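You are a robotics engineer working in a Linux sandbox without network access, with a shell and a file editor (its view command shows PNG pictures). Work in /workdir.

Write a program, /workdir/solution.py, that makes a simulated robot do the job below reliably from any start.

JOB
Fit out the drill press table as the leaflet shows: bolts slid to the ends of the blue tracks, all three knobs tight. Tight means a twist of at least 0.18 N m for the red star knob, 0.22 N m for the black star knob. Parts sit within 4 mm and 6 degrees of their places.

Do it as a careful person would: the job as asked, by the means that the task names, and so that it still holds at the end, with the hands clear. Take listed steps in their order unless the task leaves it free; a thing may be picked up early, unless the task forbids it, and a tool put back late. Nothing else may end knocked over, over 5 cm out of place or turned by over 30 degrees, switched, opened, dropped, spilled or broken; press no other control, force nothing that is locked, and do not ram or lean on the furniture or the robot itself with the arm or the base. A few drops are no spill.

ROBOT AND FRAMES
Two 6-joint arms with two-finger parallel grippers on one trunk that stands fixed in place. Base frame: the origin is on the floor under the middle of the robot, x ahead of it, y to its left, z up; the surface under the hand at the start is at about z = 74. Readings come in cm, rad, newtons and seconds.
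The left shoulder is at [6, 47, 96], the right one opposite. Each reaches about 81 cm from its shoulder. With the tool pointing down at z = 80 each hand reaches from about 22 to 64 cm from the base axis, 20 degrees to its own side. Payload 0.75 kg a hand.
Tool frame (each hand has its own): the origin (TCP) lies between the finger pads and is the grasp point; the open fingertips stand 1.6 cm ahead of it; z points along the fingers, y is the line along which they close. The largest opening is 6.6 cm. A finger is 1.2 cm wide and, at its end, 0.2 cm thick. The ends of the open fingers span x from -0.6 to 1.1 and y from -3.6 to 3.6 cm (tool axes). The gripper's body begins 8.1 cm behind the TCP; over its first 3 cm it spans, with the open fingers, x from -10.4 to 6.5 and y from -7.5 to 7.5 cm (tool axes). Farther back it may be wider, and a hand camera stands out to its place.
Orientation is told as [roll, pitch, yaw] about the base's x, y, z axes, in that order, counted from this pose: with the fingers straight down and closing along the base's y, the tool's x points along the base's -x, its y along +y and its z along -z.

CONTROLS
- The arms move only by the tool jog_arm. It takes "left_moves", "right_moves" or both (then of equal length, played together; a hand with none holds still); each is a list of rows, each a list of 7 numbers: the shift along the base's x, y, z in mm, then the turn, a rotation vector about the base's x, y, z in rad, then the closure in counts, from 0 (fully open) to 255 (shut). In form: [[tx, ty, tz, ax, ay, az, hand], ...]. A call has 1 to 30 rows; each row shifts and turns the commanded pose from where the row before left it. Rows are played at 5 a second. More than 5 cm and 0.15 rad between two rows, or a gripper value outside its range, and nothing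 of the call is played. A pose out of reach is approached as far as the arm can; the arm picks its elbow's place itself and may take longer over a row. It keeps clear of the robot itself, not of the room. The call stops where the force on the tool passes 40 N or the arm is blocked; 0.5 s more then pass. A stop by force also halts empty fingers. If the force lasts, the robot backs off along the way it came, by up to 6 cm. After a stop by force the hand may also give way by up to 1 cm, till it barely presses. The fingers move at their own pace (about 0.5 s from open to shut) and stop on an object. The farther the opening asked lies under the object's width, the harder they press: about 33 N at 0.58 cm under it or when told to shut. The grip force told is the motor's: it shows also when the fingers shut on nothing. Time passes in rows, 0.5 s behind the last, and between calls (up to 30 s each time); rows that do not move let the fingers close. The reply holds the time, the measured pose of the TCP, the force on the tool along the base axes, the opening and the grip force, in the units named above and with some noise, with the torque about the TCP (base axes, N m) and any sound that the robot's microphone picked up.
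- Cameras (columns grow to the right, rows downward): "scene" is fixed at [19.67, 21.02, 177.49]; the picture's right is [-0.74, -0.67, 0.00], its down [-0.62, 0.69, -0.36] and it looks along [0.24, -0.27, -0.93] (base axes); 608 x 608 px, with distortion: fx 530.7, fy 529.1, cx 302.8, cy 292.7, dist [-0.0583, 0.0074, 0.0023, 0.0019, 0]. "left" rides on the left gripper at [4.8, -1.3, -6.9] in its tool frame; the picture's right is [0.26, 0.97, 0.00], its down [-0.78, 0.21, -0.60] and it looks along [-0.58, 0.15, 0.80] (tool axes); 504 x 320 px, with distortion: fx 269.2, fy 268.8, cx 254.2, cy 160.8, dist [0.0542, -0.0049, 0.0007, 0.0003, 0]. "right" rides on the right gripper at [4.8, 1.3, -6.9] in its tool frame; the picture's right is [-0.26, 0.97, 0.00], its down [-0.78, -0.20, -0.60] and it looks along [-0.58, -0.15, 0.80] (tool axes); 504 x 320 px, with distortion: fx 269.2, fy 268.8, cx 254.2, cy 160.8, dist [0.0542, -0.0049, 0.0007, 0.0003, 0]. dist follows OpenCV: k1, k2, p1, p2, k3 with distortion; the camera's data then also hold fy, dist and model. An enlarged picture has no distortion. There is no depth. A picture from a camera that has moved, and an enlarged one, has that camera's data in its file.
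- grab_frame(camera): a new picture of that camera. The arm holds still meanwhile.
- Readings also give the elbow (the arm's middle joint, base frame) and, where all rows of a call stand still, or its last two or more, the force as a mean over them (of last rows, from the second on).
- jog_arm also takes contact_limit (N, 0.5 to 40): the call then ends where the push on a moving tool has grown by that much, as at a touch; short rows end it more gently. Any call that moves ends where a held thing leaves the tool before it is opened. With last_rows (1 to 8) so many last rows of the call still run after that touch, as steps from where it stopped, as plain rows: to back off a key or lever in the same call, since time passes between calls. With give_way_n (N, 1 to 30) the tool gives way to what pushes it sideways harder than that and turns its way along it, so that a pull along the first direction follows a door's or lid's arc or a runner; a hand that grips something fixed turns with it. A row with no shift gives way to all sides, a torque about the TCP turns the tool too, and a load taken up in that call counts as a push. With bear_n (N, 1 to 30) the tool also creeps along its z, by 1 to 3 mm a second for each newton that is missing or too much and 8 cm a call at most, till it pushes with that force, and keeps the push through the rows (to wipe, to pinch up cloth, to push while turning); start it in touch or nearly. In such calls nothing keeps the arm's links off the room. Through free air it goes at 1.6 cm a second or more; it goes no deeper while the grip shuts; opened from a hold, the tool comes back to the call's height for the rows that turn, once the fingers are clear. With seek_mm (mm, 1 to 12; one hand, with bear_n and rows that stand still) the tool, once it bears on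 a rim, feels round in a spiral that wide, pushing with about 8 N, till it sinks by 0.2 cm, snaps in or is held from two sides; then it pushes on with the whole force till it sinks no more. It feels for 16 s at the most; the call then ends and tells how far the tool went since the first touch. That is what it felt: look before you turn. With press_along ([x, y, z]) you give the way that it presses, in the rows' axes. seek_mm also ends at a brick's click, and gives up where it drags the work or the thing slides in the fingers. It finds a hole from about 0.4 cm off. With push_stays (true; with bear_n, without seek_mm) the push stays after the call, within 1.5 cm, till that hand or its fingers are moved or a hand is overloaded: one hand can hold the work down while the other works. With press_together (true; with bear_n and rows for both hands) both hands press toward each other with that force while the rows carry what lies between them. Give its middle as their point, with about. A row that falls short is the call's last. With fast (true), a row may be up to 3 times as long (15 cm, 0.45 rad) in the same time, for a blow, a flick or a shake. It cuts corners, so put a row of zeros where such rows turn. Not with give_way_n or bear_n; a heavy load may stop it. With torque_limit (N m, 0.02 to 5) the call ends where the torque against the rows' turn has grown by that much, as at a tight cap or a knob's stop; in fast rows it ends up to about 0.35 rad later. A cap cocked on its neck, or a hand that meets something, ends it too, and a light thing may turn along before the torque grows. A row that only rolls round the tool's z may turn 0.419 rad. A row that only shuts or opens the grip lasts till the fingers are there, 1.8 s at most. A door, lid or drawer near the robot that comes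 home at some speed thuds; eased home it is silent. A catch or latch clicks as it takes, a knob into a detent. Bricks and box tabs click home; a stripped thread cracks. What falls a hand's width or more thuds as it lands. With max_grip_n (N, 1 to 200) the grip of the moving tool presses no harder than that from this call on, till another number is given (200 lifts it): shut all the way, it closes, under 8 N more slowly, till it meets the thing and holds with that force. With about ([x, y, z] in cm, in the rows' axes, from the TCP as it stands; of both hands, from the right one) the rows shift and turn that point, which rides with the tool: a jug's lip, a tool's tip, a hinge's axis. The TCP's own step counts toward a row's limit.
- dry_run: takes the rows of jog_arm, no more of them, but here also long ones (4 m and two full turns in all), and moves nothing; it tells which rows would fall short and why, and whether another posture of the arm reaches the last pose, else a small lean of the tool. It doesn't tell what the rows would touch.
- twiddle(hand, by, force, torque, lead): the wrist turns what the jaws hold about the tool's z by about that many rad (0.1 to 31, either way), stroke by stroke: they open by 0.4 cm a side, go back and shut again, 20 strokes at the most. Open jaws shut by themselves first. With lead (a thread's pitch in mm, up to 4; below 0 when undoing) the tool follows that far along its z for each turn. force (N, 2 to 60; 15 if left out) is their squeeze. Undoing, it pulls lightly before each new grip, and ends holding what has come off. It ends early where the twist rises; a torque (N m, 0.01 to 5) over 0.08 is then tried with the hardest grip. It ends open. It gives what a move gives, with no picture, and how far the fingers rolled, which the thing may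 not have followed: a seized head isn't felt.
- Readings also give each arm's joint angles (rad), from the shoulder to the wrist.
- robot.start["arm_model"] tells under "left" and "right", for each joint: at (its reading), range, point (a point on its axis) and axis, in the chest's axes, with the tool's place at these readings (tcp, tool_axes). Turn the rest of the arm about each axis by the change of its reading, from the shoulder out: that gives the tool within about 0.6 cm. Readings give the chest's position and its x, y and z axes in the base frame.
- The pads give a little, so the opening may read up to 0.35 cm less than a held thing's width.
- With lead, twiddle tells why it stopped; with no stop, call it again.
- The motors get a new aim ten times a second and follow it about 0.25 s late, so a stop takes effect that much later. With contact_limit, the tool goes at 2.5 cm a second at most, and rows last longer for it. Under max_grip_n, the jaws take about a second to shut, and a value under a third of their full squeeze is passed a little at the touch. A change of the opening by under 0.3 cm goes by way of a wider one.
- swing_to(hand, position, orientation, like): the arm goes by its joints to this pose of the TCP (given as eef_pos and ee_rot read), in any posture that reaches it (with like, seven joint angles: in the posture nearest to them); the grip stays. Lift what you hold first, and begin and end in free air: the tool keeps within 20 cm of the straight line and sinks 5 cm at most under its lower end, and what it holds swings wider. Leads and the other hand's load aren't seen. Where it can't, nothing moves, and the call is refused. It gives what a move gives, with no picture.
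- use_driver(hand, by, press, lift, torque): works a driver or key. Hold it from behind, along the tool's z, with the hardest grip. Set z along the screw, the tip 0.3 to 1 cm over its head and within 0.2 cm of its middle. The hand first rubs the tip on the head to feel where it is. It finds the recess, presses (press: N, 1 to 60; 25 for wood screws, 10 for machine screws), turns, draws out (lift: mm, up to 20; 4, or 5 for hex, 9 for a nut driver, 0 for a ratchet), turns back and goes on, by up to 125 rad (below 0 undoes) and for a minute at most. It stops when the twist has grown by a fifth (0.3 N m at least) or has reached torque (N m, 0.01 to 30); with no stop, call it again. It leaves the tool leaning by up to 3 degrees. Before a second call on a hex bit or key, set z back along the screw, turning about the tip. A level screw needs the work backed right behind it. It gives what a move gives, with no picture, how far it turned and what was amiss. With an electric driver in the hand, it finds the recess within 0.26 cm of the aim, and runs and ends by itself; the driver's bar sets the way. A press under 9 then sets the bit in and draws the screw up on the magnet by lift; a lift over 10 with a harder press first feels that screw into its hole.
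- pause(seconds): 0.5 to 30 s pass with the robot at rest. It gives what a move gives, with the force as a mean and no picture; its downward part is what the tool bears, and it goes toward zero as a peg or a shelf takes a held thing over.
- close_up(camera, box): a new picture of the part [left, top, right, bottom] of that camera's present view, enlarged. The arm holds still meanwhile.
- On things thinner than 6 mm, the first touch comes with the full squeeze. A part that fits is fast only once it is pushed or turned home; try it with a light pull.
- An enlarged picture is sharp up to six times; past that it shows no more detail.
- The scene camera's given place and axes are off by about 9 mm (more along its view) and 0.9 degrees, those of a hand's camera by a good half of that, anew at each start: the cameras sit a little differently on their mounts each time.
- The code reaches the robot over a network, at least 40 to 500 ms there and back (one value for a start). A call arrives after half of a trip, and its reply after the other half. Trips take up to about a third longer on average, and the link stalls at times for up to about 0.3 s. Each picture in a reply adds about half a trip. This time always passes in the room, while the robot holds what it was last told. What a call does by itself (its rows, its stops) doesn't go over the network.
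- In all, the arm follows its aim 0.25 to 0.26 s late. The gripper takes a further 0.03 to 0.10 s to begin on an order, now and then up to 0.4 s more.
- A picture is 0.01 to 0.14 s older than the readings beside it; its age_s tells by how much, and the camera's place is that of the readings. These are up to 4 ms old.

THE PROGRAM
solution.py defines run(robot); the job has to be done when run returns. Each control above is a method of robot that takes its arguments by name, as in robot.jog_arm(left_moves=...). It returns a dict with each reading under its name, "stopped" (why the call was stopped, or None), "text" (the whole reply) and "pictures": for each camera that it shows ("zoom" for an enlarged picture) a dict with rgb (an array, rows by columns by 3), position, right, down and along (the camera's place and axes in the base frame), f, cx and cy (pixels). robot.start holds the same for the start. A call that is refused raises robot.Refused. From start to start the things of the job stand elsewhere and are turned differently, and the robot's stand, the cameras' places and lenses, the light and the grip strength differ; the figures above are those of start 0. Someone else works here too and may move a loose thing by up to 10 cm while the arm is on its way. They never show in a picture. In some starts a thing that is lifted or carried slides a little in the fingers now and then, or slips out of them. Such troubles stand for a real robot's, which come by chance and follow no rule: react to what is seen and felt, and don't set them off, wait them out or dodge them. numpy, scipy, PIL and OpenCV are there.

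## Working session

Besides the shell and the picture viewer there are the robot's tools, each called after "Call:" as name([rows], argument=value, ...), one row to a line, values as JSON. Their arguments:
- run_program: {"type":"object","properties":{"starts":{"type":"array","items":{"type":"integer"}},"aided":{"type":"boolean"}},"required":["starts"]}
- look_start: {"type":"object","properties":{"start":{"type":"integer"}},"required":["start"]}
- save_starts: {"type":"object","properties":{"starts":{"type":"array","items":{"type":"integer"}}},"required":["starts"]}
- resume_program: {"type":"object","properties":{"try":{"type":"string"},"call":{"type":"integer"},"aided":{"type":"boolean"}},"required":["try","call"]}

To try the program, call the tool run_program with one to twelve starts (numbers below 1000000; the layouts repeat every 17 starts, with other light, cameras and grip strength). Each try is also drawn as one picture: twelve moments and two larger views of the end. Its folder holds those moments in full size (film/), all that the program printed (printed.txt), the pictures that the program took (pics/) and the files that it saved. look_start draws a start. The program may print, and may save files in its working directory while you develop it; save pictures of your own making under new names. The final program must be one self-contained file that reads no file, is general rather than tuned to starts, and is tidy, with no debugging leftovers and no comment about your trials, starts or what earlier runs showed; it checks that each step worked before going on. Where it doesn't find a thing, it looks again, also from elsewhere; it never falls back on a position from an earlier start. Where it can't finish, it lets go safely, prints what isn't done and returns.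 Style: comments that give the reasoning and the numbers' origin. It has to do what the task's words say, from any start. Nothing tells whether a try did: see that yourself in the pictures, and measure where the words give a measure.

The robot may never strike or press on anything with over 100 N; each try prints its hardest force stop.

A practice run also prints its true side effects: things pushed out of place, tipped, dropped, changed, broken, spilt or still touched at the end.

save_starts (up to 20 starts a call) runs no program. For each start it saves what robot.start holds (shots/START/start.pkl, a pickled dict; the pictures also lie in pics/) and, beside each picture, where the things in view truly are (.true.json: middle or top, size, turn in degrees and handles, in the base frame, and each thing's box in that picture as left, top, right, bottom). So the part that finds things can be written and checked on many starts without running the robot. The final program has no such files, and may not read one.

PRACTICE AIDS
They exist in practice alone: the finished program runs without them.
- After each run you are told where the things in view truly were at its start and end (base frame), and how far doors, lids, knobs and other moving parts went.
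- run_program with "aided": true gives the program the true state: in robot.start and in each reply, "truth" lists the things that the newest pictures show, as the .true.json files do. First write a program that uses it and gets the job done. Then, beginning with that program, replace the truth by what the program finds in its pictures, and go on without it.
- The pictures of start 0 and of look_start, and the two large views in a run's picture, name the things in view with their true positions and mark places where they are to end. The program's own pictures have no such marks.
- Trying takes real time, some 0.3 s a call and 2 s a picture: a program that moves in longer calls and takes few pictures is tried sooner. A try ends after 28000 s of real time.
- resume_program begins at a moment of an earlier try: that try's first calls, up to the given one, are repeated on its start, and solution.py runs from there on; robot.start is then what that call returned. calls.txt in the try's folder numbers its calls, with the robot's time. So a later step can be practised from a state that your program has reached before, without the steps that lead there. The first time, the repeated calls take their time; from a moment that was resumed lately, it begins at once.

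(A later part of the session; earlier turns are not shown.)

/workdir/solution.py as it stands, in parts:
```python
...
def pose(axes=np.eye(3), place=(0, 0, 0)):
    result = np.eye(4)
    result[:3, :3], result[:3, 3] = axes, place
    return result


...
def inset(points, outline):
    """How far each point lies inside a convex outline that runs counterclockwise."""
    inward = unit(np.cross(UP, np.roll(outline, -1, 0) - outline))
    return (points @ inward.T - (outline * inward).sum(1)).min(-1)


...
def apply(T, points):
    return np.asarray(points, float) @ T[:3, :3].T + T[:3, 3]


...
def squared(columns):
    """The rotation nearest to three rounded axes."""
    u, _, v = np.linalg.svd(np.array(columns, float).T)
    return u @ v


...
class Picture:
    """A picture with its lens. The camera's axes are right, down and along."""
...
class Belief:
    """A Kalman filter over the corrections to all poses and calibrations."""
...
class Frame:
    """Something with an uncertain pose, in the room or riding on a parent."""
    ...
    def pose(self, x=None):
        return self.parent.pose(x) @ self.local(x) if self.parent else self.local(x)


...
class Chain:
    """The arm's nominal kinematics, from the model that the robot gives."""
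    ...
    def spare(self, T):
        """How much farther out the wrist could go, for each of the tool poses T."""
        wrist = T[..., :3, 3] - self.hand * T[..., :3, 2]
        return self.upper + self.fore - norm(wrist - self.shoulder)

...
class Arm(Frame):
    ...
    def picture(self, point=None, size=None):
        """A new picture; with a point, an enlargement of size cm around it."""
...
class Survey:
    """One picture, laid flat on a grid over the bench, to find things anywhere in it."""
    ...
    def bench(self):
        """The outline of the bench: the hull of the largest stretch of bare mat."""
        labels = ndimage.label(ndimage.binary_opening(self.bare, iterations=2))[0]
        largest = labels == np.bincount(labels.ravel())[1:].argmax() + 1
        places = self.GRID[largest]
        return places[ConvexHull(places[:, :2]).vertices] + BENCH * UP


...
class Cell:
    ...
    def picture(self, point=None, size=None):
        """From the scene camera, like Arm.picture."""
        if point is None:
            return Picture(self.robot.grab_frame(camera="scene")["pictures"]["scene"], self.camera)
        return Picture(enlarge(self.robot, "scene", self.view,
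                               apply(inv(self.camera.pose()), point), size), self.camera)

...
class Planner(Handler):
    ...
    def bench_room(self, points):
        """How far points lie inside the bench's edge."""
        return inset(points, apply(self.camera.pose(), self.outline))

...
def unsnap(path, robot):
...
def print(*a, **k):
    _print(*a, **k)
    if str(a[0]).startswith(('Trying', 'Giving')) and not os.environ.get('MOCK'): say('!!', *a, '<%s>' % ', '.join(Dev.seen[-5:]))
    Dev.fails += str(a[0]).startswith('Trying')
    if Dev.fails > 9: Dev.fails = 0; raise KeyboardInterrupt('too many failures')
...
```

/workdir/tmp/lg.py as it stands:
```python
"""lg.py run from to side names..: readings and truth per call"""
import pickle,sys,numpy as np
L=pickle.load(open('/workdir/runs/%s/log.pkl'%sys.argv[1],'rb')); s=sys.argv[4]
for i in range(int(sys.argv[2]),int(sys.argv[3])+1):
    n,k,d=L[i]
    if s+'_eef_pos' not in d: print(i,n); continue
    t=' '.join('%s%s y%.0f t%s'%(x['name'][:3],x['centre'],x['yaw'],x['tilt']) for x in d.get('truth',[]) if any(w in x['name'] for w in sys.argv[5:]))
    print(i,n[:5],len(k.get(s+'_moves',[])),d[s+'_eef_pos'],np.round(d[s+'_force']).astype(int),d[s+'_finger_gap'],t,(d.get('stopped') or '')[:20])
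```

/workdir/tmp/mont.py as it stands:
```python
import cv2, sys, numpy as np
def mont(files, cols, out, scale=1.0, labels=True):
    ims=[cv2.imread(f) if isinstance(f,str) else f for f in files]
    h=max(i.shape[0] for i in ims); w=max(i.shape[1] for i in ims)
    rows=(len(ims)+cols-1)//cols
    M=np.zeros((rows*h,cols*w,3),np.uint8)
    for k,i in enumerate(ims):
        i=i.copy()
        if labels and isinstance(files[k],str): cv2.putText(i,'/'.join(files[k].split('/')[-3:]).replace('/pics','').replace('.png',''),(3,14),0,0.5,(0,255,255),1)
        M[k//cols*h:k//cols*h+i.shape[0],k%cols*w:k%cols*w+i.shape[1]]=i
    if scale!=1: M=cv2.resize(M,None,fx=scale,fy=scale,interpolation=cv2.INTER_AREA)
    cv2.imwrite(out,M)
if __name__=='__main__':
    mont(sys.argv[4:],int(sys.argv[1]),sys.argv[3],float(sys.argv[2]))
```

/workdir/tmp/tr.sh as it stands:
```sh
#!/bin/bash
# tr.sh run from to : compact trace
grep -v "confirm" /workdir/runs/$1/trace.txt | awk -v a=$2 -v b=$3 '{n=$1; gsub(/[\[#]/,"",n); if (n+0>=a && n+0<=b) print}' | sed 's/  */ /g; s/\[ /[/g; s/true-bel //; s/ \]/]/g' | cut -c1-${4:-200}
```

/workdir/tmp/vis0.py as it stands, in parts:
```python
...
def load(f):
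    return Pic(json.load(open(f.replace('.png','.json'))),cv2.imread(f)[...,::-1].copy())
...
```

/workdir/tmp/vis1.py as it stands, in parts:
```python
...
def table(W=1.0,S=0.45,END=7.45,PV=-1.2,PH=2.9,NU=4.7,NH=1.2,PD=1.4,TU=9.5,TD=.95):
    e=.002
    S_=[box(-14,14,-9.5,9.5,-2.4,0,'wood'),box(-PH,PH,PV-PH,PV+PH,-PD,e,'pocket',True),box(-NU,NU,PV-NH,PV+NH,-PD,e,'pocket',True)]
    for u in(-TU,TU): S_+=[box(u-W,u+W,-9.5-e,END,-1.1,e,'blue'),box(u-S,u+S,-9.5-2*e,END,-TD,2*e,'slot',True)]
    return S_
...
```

```bash
cd /workdir && tmp/tr.sh 018_start65 240 300 200; python3 tmp/lg.py 018_start65 260 284 left fence | cut -c1-160; python3 - <<'E'
import sys,os,pickle; os.environ['NOSNAP']='1'; sys.path[:0]=['/workdir']
import solution as S, numpy as np
L=pickle.load(open('runs/018_start65/log.pkl','rb'))
st=L[0][2]; ch=S.Chain(st['arm_model']['left'],S.pose(S.squared(st['chest axes']),st['chest position']))
for i in range(260,284):
    d=L[i][2]
    if 'left_eef_pos' in d:
        T=S.pose(S.Rotation.from_euler('xyz',d['left_ee_rot']).as_matrix()@S.DOWN,d['left_eef_pos']); print(i,round(float(ch.spare(T)),2),d['left_joint angles'])
E
```

```text
[242 t477] watch miss [0.12 0.07 5.42] [-1. -0. -0.] hand [-0.06 0.01 -0.02] F [4. -5. 5.] [0.05 0.02 0.08] y0 tilt 1 <inser 0.76 0.80, table 0.74 0.74>
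[244 t482] watch miss [-0.02 0.01 2.12] [-0. 0. -0.] hand [-0.05 0.01 -0.02] F [4. -5. 6.] [0.08 -0.02 0.08] y0 tilt 0 <inser 0.80, table 0.67 0.67>
[246 t486] watch miss [0.03 0.01 1.07] [0. -0. -0.] hand [-0.04 0. -0.02] F [-12. 16. 6.] [0.03 -0.01 0.13] y0 tilt 0 <inser 0.93, table 0.76 0.75>
[253 t496] inspect True [0.03 0.07 -0.09] insert bel [0.04 -1.13 1.61] y90 t0.7 | [0.02 -0.08 0.09] y-0 tilt 0 <table 0.73 0.73, table 0.75, inser 0.68 0.90>
[264 t523] grasp left fence True gap 3.95 lean 10 miss [-0.05 -0.02 0.05] <fence 1.00, fence 0.74 0.80, fence 0.97>
 #267 jog_arm stops so far: 1, the hardest at 40 N | stopped in row 3 (left hand): the force on the tool passed its limit at 40 N (the readings are from after the stop); the commanded pose is now the 
 #270 jog_arm stops so far: 2, the hardest at 40 N | stopped in row 4 (left hand): the force on the tool passed its limit at 40 N (the readings are from after the stop); the commanded pose is now the 
 #273 jog_arm stops so far: 3, the hardest at 40 N | stopped in row 4 (left hand): the force on the tool passed its limit at 40 N (the readings are from after the stop); the commanded pose is now the 
[273 t536] !! Trying again: the arm is blocked on its way. <>
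[273 t536] recover doubted []
[278 t545] watch miss [-0.34 -0.33 3.98] [-0. -0. -0.] hand [0.04 -0. -0.05] F [4. -3. 4.] [-0.1 -0. 0.02] y0 tilt 0 <fence 0.96, table 0.82>
[281 t551] watch miss [-0.27 -0.13 0.68] [-0. -3. -0.] hand [-0.01 -0.01 -0.04] F [6. -7. 7.] [-0.07 -0.03 0.03] y0 tilt 3 <fence 0.17 0.97, table 0.76 0.79>
[283 t555] watch miss [-0.41 0.03 0.08] [0. -0. -1.] hand [-0.04 -0.01 -0.02] F [4. -4. 8.] [0.04 -0. 0.02] y1 tilt 0 <fence 0.91, table 0.81>
[290 t566] inspect False [6.2 -12.76 -0.] fence bel [6.2 -6.52 5.2] y0 t0.0 | [-0. 0.02 0.] y-0 tilt 0 <table 0.96, table 0.93, fence 0.60 0.80>
[290 t566] set_aside fence bel [6.2 -6.52 5.2] y0 t0.0 | [-0. 0.02 0.] y-0 tilt 0 <>
260 close_up
261 jog_a 12 [64.49, 29.69, 77.66] [-1  0  5] 6.62 che[64.3, 29.8, 76.8] y-158 t0 fen[77.8, -4.9, 87.3] y-96 t0 
262 jog_a 9 [64.51, 29.76, 77.42] [ 8 -4  4] 6.62 che[64.3, 29.8, 76.8] y-158 t0 fen[77.8, -4.9, 87.3] y-96 t0 
263 jog_a 4 [64.49, 29.8, 77.34] [20 -8  7] 3.95 che[64.3, 29.8, 76.8] y-158 t0 fen[77.8, -4.9, 87.3] y-96 t0 
264 close_up
265 jog_a 6 [64.41, 29.86, 84.42] [ -4   2 -12] 3.95 che[64.3, 29.9, 83.8] y-158 t0 fen[77.8, -4.9, 87.3] y-96 t0 
266 swing 0 [64.4, 29.86, 84.47] [ 8 -2 -3] 3.95 che[64.2, 29.9, 83.9] y-158 t0 fen[77.8, -4.9, 87.3] y-96 t0 
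267 jog_a 19 [63.6, 28.83, 83.94] [-26  10  -3] 3.95 che[63.5, 28.9, 83.4] y-158 t1 fen[77.8, -4.9, 87.3] y-96 t0 stopped in row 3 (le
268 jog_a 3 [63.98, 28.72, 85.56] [  1   0 -12] 3.95 che[63.8, 28.8, 85.0] y-159 t0 fen[77.8, -4.9, 87.3] y-96 t0 
269 swing 0 [63.59, 28.85, 84.73] [24 -8  0] 3.95 che[63.4, 28.9, 84.2] y-158 t1 fen[77.8, -4.9, 87.3] y-96 t0 
270 jog_a 19 [62.38, 26.92, 84.39] [-32  15  -4] 3.95 che[62.3, 27.0, 83.8] y-158 t2 fen[77.8, -4.9, 87.3] y-96 t0 stopped in row 4 (le
271 jog_a 3 [62.79, 27.13, 85.54] [ -3   1 -13] 3.95 che[62.7, 27.2, 85.0] y-159 t1 fen[77.8, -4.9, 87.3] y-96 t0 
272 swing 0 [62.44, 27.06, 84.99] [21 -8  0] 3.95 che[62.3, 27.2, 84.4] y-158 t2 fen[77.8, -4.9, 87.3] y-96 t0 
273 jog_a 17 [60.8, 24.35, 84.62] [-31  16  -3] 3.95 che[60.7, 24.5, 84.1] y-159 t2 fen[77.8, -4.9, 87.3] y-96 t0 stopped in row 4 (le
274 jog_a 0 [60.88, 24.49, 84.53] [-18   8  -2] 3.95 che[60.7, 24.6, 84.0] y-159 t3 fen[77.8, -4.9, 87.3] y-96 t0 
275 jog_a 3 [61.17, 24.38, 85.71] [ -4   0 -11] 3.95 che[61.0, 24.5, 85.1] y-159 t2 fen[77.8, -4.9, 87.3] y-96 t0 
276 swing 0 [60.84, 24.4, 85.1] [21 -9 -1] 3.95 che[60.7, 24.6, 84.6] y-159 t3 fen[77.8, -4.9, 87.3] y-96 t0 
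277 jog_a 17 [31.32, -1.0, 83.68] [ 4 -3  4] 3.95 che[31.5, -0.5, 83.2] y-178 t0 
278 grab_frame
279 jog_a 10 [31.36, -1.14, 80.44] [2 0 6] 3.95 che[31.6, -0.7, 79.9] y-178 t3 
280 jog_a 10 [31.3, -1.21, 80.36] [ 6 -7  7] 3.95 che[31.5, -0.7, 79.9] y-178 t3 
281 close_up
282 jog_a 9 [31.15, -1.31, 79.87] [ 4 -4  8] 3.95 che[31.5, -0.9, 79.3] y-178 t1 
283 close_up
284 jog_a 2 [31.14, -1.35, 79.78] [ 5 -6 -2] 3.95 che[31.4, -0.9, 79.3] y-178 t0 
261 2.7 [0.323, 1.056, 0.0, 0.798, -0.117, 1.134, 0.744]
262 2.72 [0.319, 1.059, 0.0, 0.798, -0.11, 1.131, 0.745]
263 2.73 [0.319, 1.059, 0.0, 0.799, -0.11, 1.129, 0.745]
265 2.13 [0.319, 0.972, 0.0, 0.73, -0.105, 1.292, 0.728]
266 2.11 [0.319, 0.972, 0.0, 0.728, -0.105, 1.295, 0.723]
267 2.36 [0.34, 0.965, 0.0, 0.757, -0.108, 1.286, 0.747]
268 2.05 [0.34, 0.958, 0.0, 0.719, -0.108, 1.318, 0.738]
269 2.22 [0.34, 0.96, 0.0, 0.742, -0.108, 1.311, 0.745]
270 2.53 [0.379, 0.948, 0.0, 0.777, -0.112, 1.302, 0.778]
271 2.22 [0.374, 0.948, 0.0, 0.737, -0.112, 1.332, 0.766]
272 2.39 [0.375, 0.946, 0.0, 0.759, -0.108, 1.321, 0.775]
273 2.75 [0.429, 0.929, 0.0, 0.803, -0.117, 1.309, 0.819]
274 2.72 [0.428, 0.932, 0.0, 0.799, -0.117, 1.311, 0.817]
275 2.5 [0.428, 0.927, 0.0, 0.773, -0.117, 1.33, 0.815]
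276 2.64 [0.429, 0.927, 0.0, 0.791, -0.117, 1.325, 0.815]
277 7.65 [1.143, 0.733, 0.0, 1.213, -0.173, 1.114, 1.255]
279 7.87 [1.145, 0.787, 0.0, 1.227, -0.188, 1.045, 1.281]
280 7.93 [1.147, 0.787, 0.0, 1.23, -0.188, 1.038, 1.279]
282 8.46 [1.166, 0.782, 0.0, 1.265, -0.244, 0.988, 1.333]
```

```bash
cd /workdir && python3 - <<'E'
import pickle
L=pickle.load(open('runs/018_start65/log.pkl','rb'))
for i in (277,279,280,282,286):
    print(i,[(t['name'][:9],t['centre'],t['yaw'],t['tilt']) for t in L[i][2].get('truth',[])])
E
ls runs/018_start65/o027* runs/018_start65/o028*; python3 tmp/mont.py 3 0.8 tmp/m.jpg runs/018_start65/o0278* runs/018_start65/o0281* runs/018_start65/o0289*
```

```text
277 [('drill pre', [37.9, -7.2, 75.2], -178.0, 0), ('square in', [37.8, -6.0, 75.7], 92.0, 0), ('cherry fe', [31.5, -0.5, 83.2], -178.0, 0), ('stop bloc', [37.0, 36.1, 75.9], 125.0, 0), ('track bol', [47.5, -13.1, 78.3], 3.0, 0), ('wide wash', [58.0, -29.7, 76.3], -66.0, 0), ('track bol', [28.5, -13.7, 78.3], 1.0, 0), ('wide wash', [60.0, -34.2, 76.3], -66.0, 0), ('red star ', [46.8, -26.0, 75.1], 30.0, 0), ('black sta', [40.6, -22.0, 75.1], 150.0, 0), ('black sta', [31.7, -31.2, 75.1], -131.0, 0), ('hardware ', [57.0, -27.4, 75.1], -66.0, 0)]
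279 [('drill pre', [37.9, -7.2, 75.2], -178.0, 0), ('square in', [37.8, -6.0, 75.7], 92.0, 0), ('cherry fe', [31.6, -0.7, 79.9], -178.0, 3), ('stop bloc', [37.0, 36.1, 75.9], 125.0, 0), ('track bol', [47.5, -13.1, 78.3], 3.0, 0), ('wide wash', [58.0, -29.7, 76.3], -66.0, 0), ('track bol', [28.5, -13.7, 78.3], 1.0, 0), ('wide wash', [60.0, -34.2, 76.3], -66.0, 0), ('red star ', [46.8, -26.0, 75.1], 30.0, 0), ('black sta', [40.6, -22.0, 75.1], 150.0, 0), ('black sta', [31.7, -31.2, 75.1], -131.0, 0), ('hardware ', [57.0, -27.4, 75.1], -66.0, 0)]
280 [('drill pre', [37.9, -7.2, 75.2], -178.0, 0), ('square in', [37.8, -6.0, 75.7], 92.0, 0), ('cherry fe', [31.5, -0.7, 79.9], -178.0, 3), ('stop bloc', [37.0, 36.1, 75.9], 125.0, 0), ('track bol', [47.5, -13.1, 78.3], 3.0, 0), ('wide wash', [58.0, -29.7, 76.3], -66.0, 0), ('track bol', [28.5, -13.7, 78.3], 1.0, 0), ('wide wash', [60.0, -34.2, 76.3], -66.0, 0), ('red star ', [46.8, -26.0, 75.1], 30.0, 0), ('black sta', [40.6, -22.0, 75.1], 150.0, 0), ('black sta', [31.7, -31.2, 75.1], -131.0, 0), ('hardware ', [57.0, -27.4, 75.1], -66.0, 0)]
282 [('drill pre', [37.9, -7.2, 75.2], -178.0, 0), ('square in', [37.8, -6.0, 75.7], 92.0, 0), ('cherry fe', [31.5, -0.9, 79.3], -178.0, 1), ('stop bloc', [37.0, 36.1, 75.9], 125.0, 0), ('track bol', [47.5, -13.1, 78.3], 3.0, 0), ('wide wash', [58.0, -29.7, 76.3], -66.0, 0), ('track bol', [28.5, -13.7, 78.3], 1.0, 0), ('wide wash', [60.0, -34.2, 76.3], -66.0, 0), ('red star ', [46.8, -26.0, 75.1], 30.0, 0), ('black sta', [40.6, -22.0, 75.1], 150.0, 0), ('black sta', [31.7, -31.2, 75.1], -131.0, 0), ('hardware ', [57.0, -27.4, 75.1], -66.0, 0)]
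286 [('drill pre', [37.9, -7.2, 75.2], -178.0, 0), ('square in', [37.8, -6.0, 75.7], 92.0, 0), ('cherry fe', [31.5, -0.9, 79.2], -178.0, 0), ('stop bloc', [37.0, 36.1, 75.9], 125.0, 0), ('track bol', [47.5, -13.1, 78.3], 3.0, 0), ('wide wash', [58.0, -29.7, 76.3], -66.0, 0), ('track bol', [28.5, -13.7, 78.3], 1.0, 0), ('wide wash', [60.0, -34.2, 76.3], -66.0, 0), ('red star ', [46.8, -26.0, 75.1], 30.0, 0), ('black sta', [40.6, -22.0, 75.1], 150.0, 0), ('black sta', [31.7, -31.2, 75.1], -131.0, 0), ('hardware ', [57.0, -27.4, 75.1], -66.0, 0)]
runs/018_start65/o0278_9.jpg
runs/018_start65/o0281_0.jpg
runs/018_start65/o0283_1.jpg
runs/018_start65/o0289_2.jpg
```

View /workdir/tmp/m.jpg

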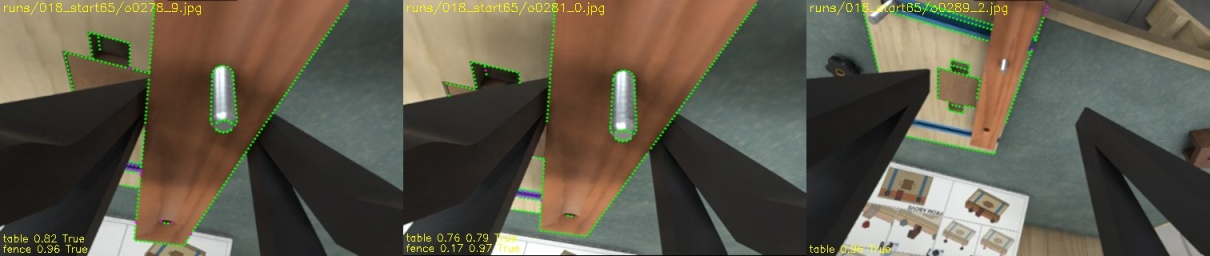

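```bash
cd /workdir && python3 - <<'E'
import sys,os,glob,pickle; os.environ['NOSNAP']='1'; sys.path[:0]=['/workdir']
import solution as S, numpy as np
for run in sorted(glob.glob('runs/018_*')):
    f=sorted(glob.glob(run+'/s*_fit_bolt.pkl'))[0]
    job,name,a,k=S.unsnap(f,None)
    o=S.apply(job.camera.pose(),job.outline); c=S.apply(job.table.pose(),np.c_[S.FOOTPRINT,np.zeros(4)])
    xs=np.arange(10,30,.1); e=xs[(job.bench_room(np.c_[xs,0*xs,74+0*xs])>0).argmax()]
    print(run,'edge %.1f'%e,'table minx',c[c[:,0].argmin()][:2])
E
ls runs/018_start65/film | head -3; ls runs/018_start65/pics | grep -E "scene" | head -3;  ls runs/018_start65/*.png runs/018_start65/*.jpg | grep -v "/o0" | head
```

```text
runs/018_start53 edge 21.2 table minx [21.24 27.28]
runs/018_start55 edge 26.5 table minx [23.07 16.67]
runs/018_start56 edge 25.5 table minx [ 24.62 -17.86]
runs/018_start58 edge 26.0 table minx [ 25.18 -15.61]
runs/018_start59 edge 26.1 table minx [22.95 11.03]
runs/018_start60 edge 26.1 table minx [23.99 -0.16]
runs/018_start61 edge 25.9 table minx [23.55  0.26]
runs/018_start62 edge 26.1 table minx [23.54 -4.19]
runs/018_start64 edge 10.0 table minx [ 27.83 -21.27]
runs/018_start65 edge 25.4 table minx [23.13  2.32]
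runs/018_start66 edge 26.2 table minx [23.21 -8.83]
runs/018_start67 edge 25.7 table minx [ 24.3  -17.25]
00_0s.png
01_49s.png
02_100s.png
000_scene.json
000_scene.png
020_scene.json
runs/018_start65/film.png
```

```bash
cd /workdir && ls runs/018_start65/film; python3 tmp/mont.py 2 0.9 tmp/m.jpg runs/018_start65/film/0[45]_* runs/018_start64/pics/020_scene.png runs/018_start53/pics/020_scene.png; ls runs/018_start64/pics | grep scene | head -4
```

```text
00_0s.png
01_49s.png
02_100s.png
03_160s.png
04_258s.png
05_408s.png
06_555s.png
07_726s.png
08_901s.png
09_1113s.png
10_1378s.png
11_1681s.png
000_scene.json
000_scene.png
020_scene.json
020_scene.png
```

View /workdir/tmp/m.jpg

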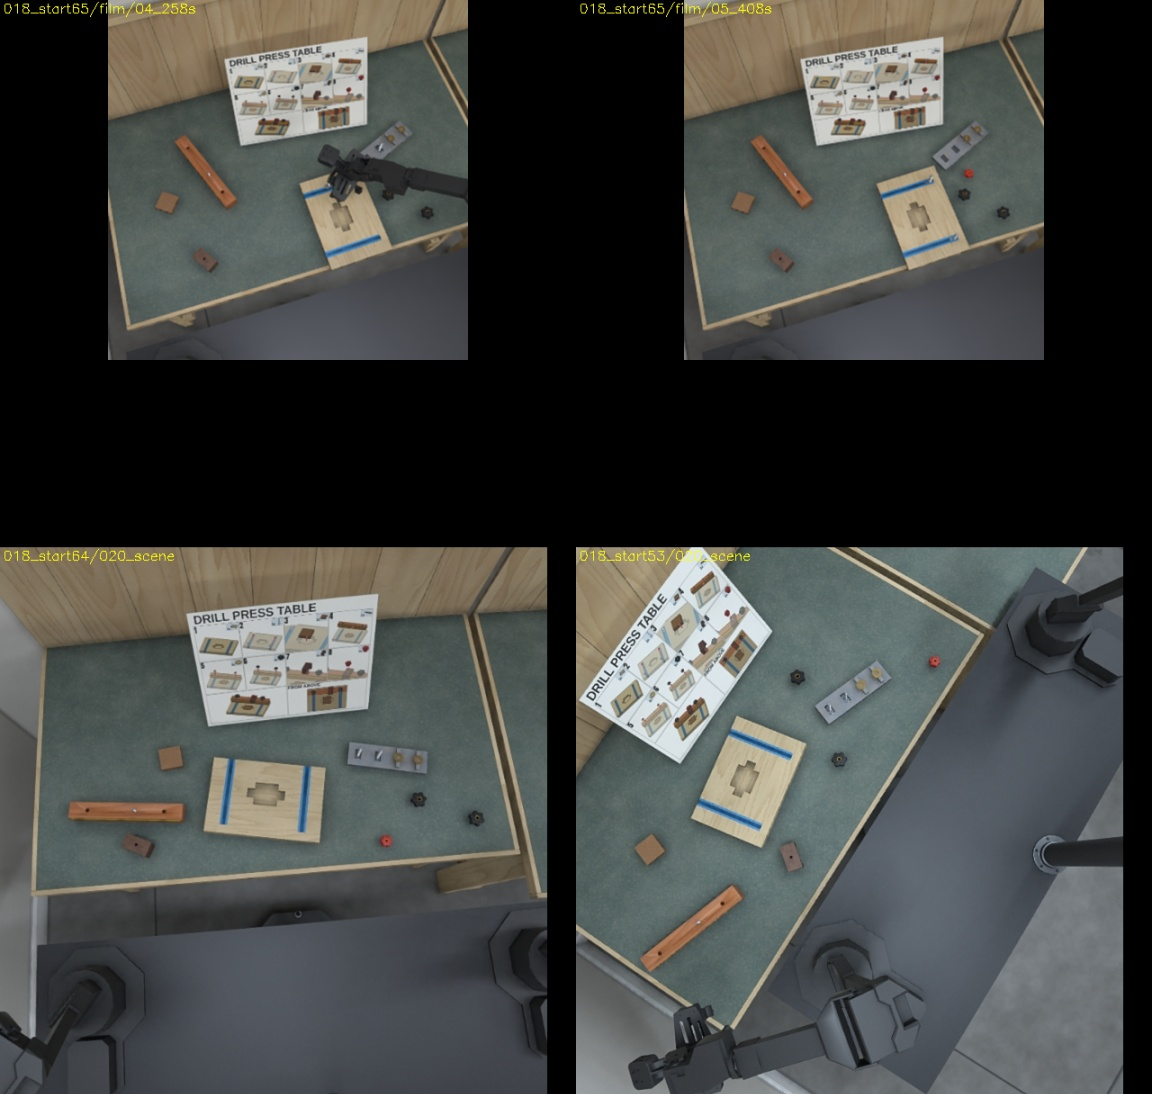

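```bash
cd /workdir && ls shots | tr '\n' ' '; ls shots/0 shots/0/pics | head; cat src/a_base.py | sed -n 1,121p; grep -n "def colour_of" -A14 src/*.py | head -40; cat tmp/replay.py | head -40
```

```text
0 1 10 11 12 13 14 15 16 2 3 4 5 6 7 8 9 shots/0:
pics
start.pkl

shots/0/pics:
000_left.json
000_left.png
000_left.true.json
000_right.json
000_right.png
"""Fit out the drill press table: bolts, insert, fence, washers, knobs, stop block.

The arms are soft and read some degrees off, while the fits leave about a
millimetre. So nothing is placed by the readings alone:
- Every part has a model of solids. Its edges are matched to the pictures, and
  one Kalman filter holds the parts' poses, the joints' offsets and the
  cameras' mounts.
- The joints stick. So moves are made in joint space, each command leading its
  joint by its friction, and fine moves keep all joints sliding to the end.
- The table is first slid to a place where the hands reach all of its seats.

Lengths are in cm and angles in rad. A pose is a 4 x 4 matrix.
"""
import contextlib
import functools
import itertools

import cv2
import numpy as np
from scipy import ndimage
from scipy.spatial import ConvexHull, cKDTree
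from scipy.spatial.transform import Rotation

BENCH = 74.0  # height of the bench top, from the task
UP = np.array([0.0, 0.0, 1.0])
DOWN = np.diag([-1.0, 1.0, -1.0])  # the tool's axes at zero roll, pitch and yaw


class Failed(Exception):
    """A step did not work; the message says what was found."""


class Lost(Failed):
    """A thing is not where it was thought to be."""

    def __init__(self, thing):
        super().__init__(f"the {thing.name} is not where it was")
        thing.doubted = True


# ---------------------------------------------------------------- poses

def norm(v):
    return np.linalg.norm(v, axis=-1)


def unit(v):
    return np.asarray(v, float) / (norm(v)[..., None] + 1e-12)


def wrap(angle, period=2 * np.pi):
    return (angle + period / 2) % period - period / 2


def turn(vector):
    return cv2.Rodrigues(np.asarray(vector, float))[0]


def turn_of(matrix):
    return Rotation.from_matrix(matrix).as_rotvec()


def pose(axes=np.eye(3), place=(0, 0, 0)):
    result = np.eye(4)
    result[:3, :3], result[:3, 3] = axes, place
    return result


def shift(x=0.0, y=0.0, z=0.0):
    return pose(place=(x, y, z))


def level(x, y, z, yaw):
    return pose(turn(UP * yaw), (x, y, z))


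def spread_over(T, shifts):
    """Copies of a pose, moved in the room by each of the shifts."""
    result = np.tile(T, (len(shifts), 1, 1))
    result[:, :3, 3] += shifts
    return result


def grid(xs, ys):
    """Level points, one for each pair of an x and a y."""
    return np.stack(np.meshgrid(xs, ys, [0.0], indexing="ij"), -1)[:, :, 0]


def inset(points, outline):
    """How far each point lies inside a convex outline that runs counterclockwise."""
    inward = unit(np.cross(UP, np.roll(outline, -1, 0) - outline))
    return (points @ inward.T - (outline * inward).sum(1)).min(-1)


def yaw_of(T):
    return np.arctan2(T[1, 0], T[0, 0])


def inv(T):
    return pose(T[:3, :3].T, -T[:3, :3].T @ T[:3, 3])


def apply(T, points):
    return np.asarray(points, float) @ T[:3, :3].T + T[:3, 3]


def step(six):
    """The small motion (shift, rotation vector) as a pose."""
    return pose(turn(six[3:]), six[:3])


def step_of(T):
    return np.r_[T[:3, 3], turn_of(T[:3, :3])]


def squared(columns):
    """The rotation nearest to three rounded axes."""
    u, _, v = np.linalg.svd(np.array(columns, float).T)
    return u @ v


src/d_edges.py:3:def colour_of(rgb):
src/d_edges.py-4-    logs = np.log(np.maximum(rgb, 0) + 6)  # the 6 tames the grain in the blacks
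src/d_edges.py-5-    return np.stack([logs.mean(-1), logs[..., 0] - logs[..., 1],
src/d_edges.py-6-                     logs[..., 2] - logs[..., 1]], -1)
src/d_edges.py-7-
src/d_edges.py-8-
src/d_edges.py-9-class Picture:
src/d_edges.py-10-    """A picture with its lens. The camera's axes are right, down and along."""
src/d_edges.py-11-
src/d_edges.py-12-    def __init__(self, data, camera):
src/d_edges.py-13-        self.camera, self.rgb = camera, np.asarray(data["rgb"], np.float32)
src/d_edges.py-14-        self.size = np.array(self.rgb.shape[1::-1])
src/d_edges.py-15-        self.f = np.array([data["f"], data.get("fy", data["f"])])
src/d_edges.py-16-        self.centre = np.array([data["cx"], data["cy"]])
src/d_edges.py-17-        self.dist = data.get("dist", [0] * 5)
"""A robot that serves a run's logged replies, from any call on."""
import pickle,json,glob,os,sys,numpy as np
from PIL import Image
def picture(f):
    d=json.load(open(f[:-4]+'.json')); d['rgb']=np.array(Image.open(f).convert('RGB')); return d
class End(BaseException): pass
class Replay:
    class Refused(Exception): pass
    def __init__(s,run,at=0):
        s.dir=glob.glob('/workdir/runs/%s'%run)[0]; s.log=pickle.load(open(s.dir+'/log.pkl','rb')); s.i=at
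        fs=sorted(glob.glob(s.dir+'/pics/*.png'),key=lambda f:int(os.path.basename(f).split('_')[0]))
        s.start=dict(s.log[0][2],text='',pictures={k:picture(s.dir+'/pics/000_%s.png'%k) for k in ('left','right','scene')})
        s.files=dict(zip([i for i,l in enumerate(s.log) if l[0] in ('grab_frame','close_up')],fs[3:]))
    def __getattr__(s,name):
        def call(**kw):
            if name in ('grab_frame','close_up'):
                nxt=[i for i in s.files if i>s.i]
                if not nxt: raise End()
                s.i=nxt[0]; return dict(s.log[s.i][2],text='',pictures={'zoom' if name=='close_up' else kw['camera']:picture(s.files[s.i])})
            if s.i+1>=len(s.log): raise End()
            if s.i+1 not in s.files: s.i+=1
            j=s.i
            while j in s.files: j-=1
            return dict(s.log[j][2],text='')
        return call
if __name__=='__main__':
    run=sys.argv[1]; R=Replay(run); src=open(R.dir+'/solution.py').read().split('# ================================================================ development only')[0]
    os.chdir(R.dir); g={'__name__':'sol'}; exec(src+open('/workdir/src/dev.py').read().replace("pickle.dump(Dev.log, open('log.pkl', 'wb'))","pass"),g); g['guarded'](g['run'])(R)
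```

```bash
cd /workdir && cat > tmp/t8.py <<'E'
import sys,os,glob,pickle; os.environ['NOSNAP']='1'; sys.path[:0]=['/workdir','/workdir/tmp']
import solution as S, numpy as np, cv2, replay
fs=sorted(glob.glob('/workdir/shots/*/pics/000_scene.png'))+[sorted(glob.glob(r+'/pics/*_scene.png'))[1] for r in sorted(glob.glob('/workdir/runs/0[12]*')) if glob.glob(r+'/pics/*_scene.png')]
ims=[]
for f in fs:
    b=S.Belief(); d=replay.picture(f); v=S.Picture(d,None); cam=S.Frame(b,v.read); s=S.Survey(S.Picture(d,cam)); o=s.bench()
    xs=np.arange(5,40,.1); e=[xs[(S.inset(np.c_[xs,y+0*xs,74+0*xs],o)>0).argmax()] for y in (-35,0,35)]
    ys=np.arange(-80,80,.5); k=ys[S.inset(np.c_[40+0*ys,ys,74+0*ys],o)>0]
    print(f.split('/')[3],np.round(e,1),k.min(),k.max(),s.mat.round(2), end=' | ' if len(ims)%2==0 else '\n')
    im=cv2.cvtColor(s.bare.astype(np.uint8)*200,cv2.COLOR_GRAY2BGR); cv2.polylines(im,[np.rint(np.c_[(o[:,1]+75)*2,(o[:,0]-12)*2]).astype(np.int32)],True,(0,0,255)); im=np.ascontiguousarray(im[::-1,::-1]); cv2.putText(im,f.split('/')[3][-2:],(5,15),0,.5,(0,255,255)); ims.append(cv2.resize(im,None,fx=.7,fy=.7))
while len(ims)%6: ims.append(0*ims[0])
cv2.imwrite('/workdir/tmp/m.jpg',np.vstack([np.hstack(ims[i:i+6]) for i in range(0,len(ims),6)]))
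E
python3 tmp/t8.py
```

```text
Traceback (most recent call last):
  File "/workdir/tmp/t8.py", line 3, in <module>
    fs=sorted(glob.glob('/workdir/shots/*/pics/000_scene.png'))+[sorted(glob.glob(r+'/pics/*_scene.png'))[1] for r in sorted(glob.glob('/workdir/runs/0[12]*')) if glob.glob(r+'/pics/*_scene.png')]
                                                                 ~~~~~~~~~~~~~~~~~~~~~~~~~~~~~~~~~~~~~~~~^^^
IndexError: list index out of range
```

View /workdir/tmp/m.jpg

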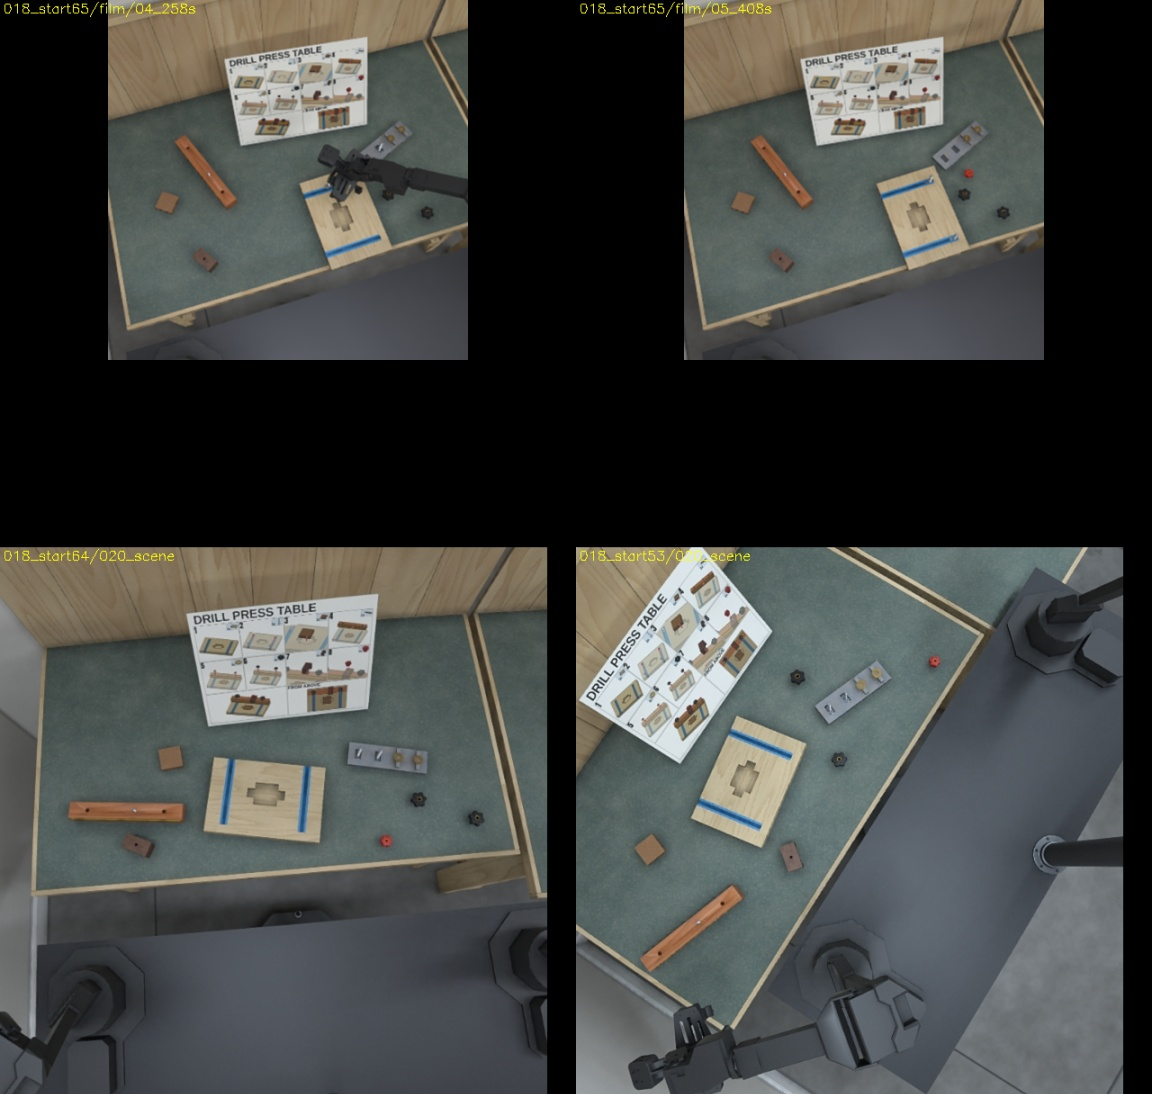

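```bash
cd /workdir && sed -i "s#if glob.glob(r+'/pics/\*_scene.png')\]#if len(glob.glob(r+'/pics/*_scene.png'))>1]#" tmp/t8.py && python3 tmp/t8.py
```

```text
0 [26.3 25.8 25.6] -54.0 62.5 [ 4.65 -0.1  -0.1 ] | 1 [26.1 26.1 26.1] -48.0 60.5 [ 4.54 -0.14 -0.05]
10 [35.4 28.2 28.6] -43.0 70.5 [ 4.61 -0.13 -0.02] | 11 [26.6 26.6 26.6] -53.5 51.5 [ 4.74 -0.09 -0.1 ]
12 [26.1 26.1  5. ] -57.0 -2.5 [ 4.55 -0.02 -0.17] | 13 [34.1 34.1 34.1] -53.5 63.0 [ 4.72 -0.14 -0.04]
14 [30.9 27.6 27.6] -50.5 58.5 [ 4.71 -0.11 -0.09] | 15 [26.6 26.6 26.9] -55.0 53.0 [ 4.85 -0.1  -0.09]
16 [26.4 26.1 25.8] -55.0 62.0 [ 4.62 -0.14 -0.03] | 2 [20.6 20.6 20.6] -39.5 31.5 [ 4.61 -0.1  -0.15]
3 [31.7 25.7 26. ] -39.5 70.5 [ 4.78 -0.09 -0.07] | 4 [25.1 25.1 25.3] -50.0 67.0 [ 4.47 -0.06 -0.12]
5 [25.7 25.4 25.1] -61.0 51.5 [ 4.81 -0.13 -0.06] | 6 [19.6 20.  20.6] -42.0 68.0 [ 4.45 -0.08 -0.09]
7 [25.1 25.1 25.4] -56.5 60.0 [ 4.67 -0.1  -0.08] | 8 [26.1 26.1 26.1] -46.0 61.0 [ 4.75 -0.17 -0.04]
9 [28.6  5.   5. ] -53.0 -1.0 [ 4.53 -0.12 -0.03] | 018_start53 [21.1 21.1 21.4] -41.5 73.5 [ 4.73 -0.15 -0.02]
018_start55 [26.8 26.2 25.6] -45.5 67.0 [ 4.75 -0.13 -0.06] | 018_start56 [24.9 24.6 24.6] -61.5 54.5 [ 4.54 -0.15 -0.04]
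018_start58 [26.4 26.2 26.1] -53.0 58.5 [ 4.72 -0.15 -0.07] | 018_start59 [26.1 26.1 26.4] -47.5 70.0 [ 4.57 -0.16 -0.04]
018_start60 [26.1 26.3 26.5] -51.5 55.0 [ 4.65 -0.12 -0.05] | 018_start61 [26.  25.9 25.7] -43.0 72.5 [ 4.63 -0.13 -0.07]
018_start62 [24.1 24.1 24.1] -52.0 52.5 [ 4.65 -0.1  -0.07] | 018_start64 [31.3 30.9 30.6] -51.0 64.5 [ 4.59 -0.13 -0.02]
018_start65 [22.6 22.8 23.3] -52.5 59.5 [ 4.52 -0.04 -0.08] | 018_start66 [27.6 27.6 27.6] -64.0 53.0 [ 4.85 -0.09 -0.06]
018_start67 [28.  27.2 26.4] -57.5 60.5 [ 4.68 -0.12 -0.05] | 
```

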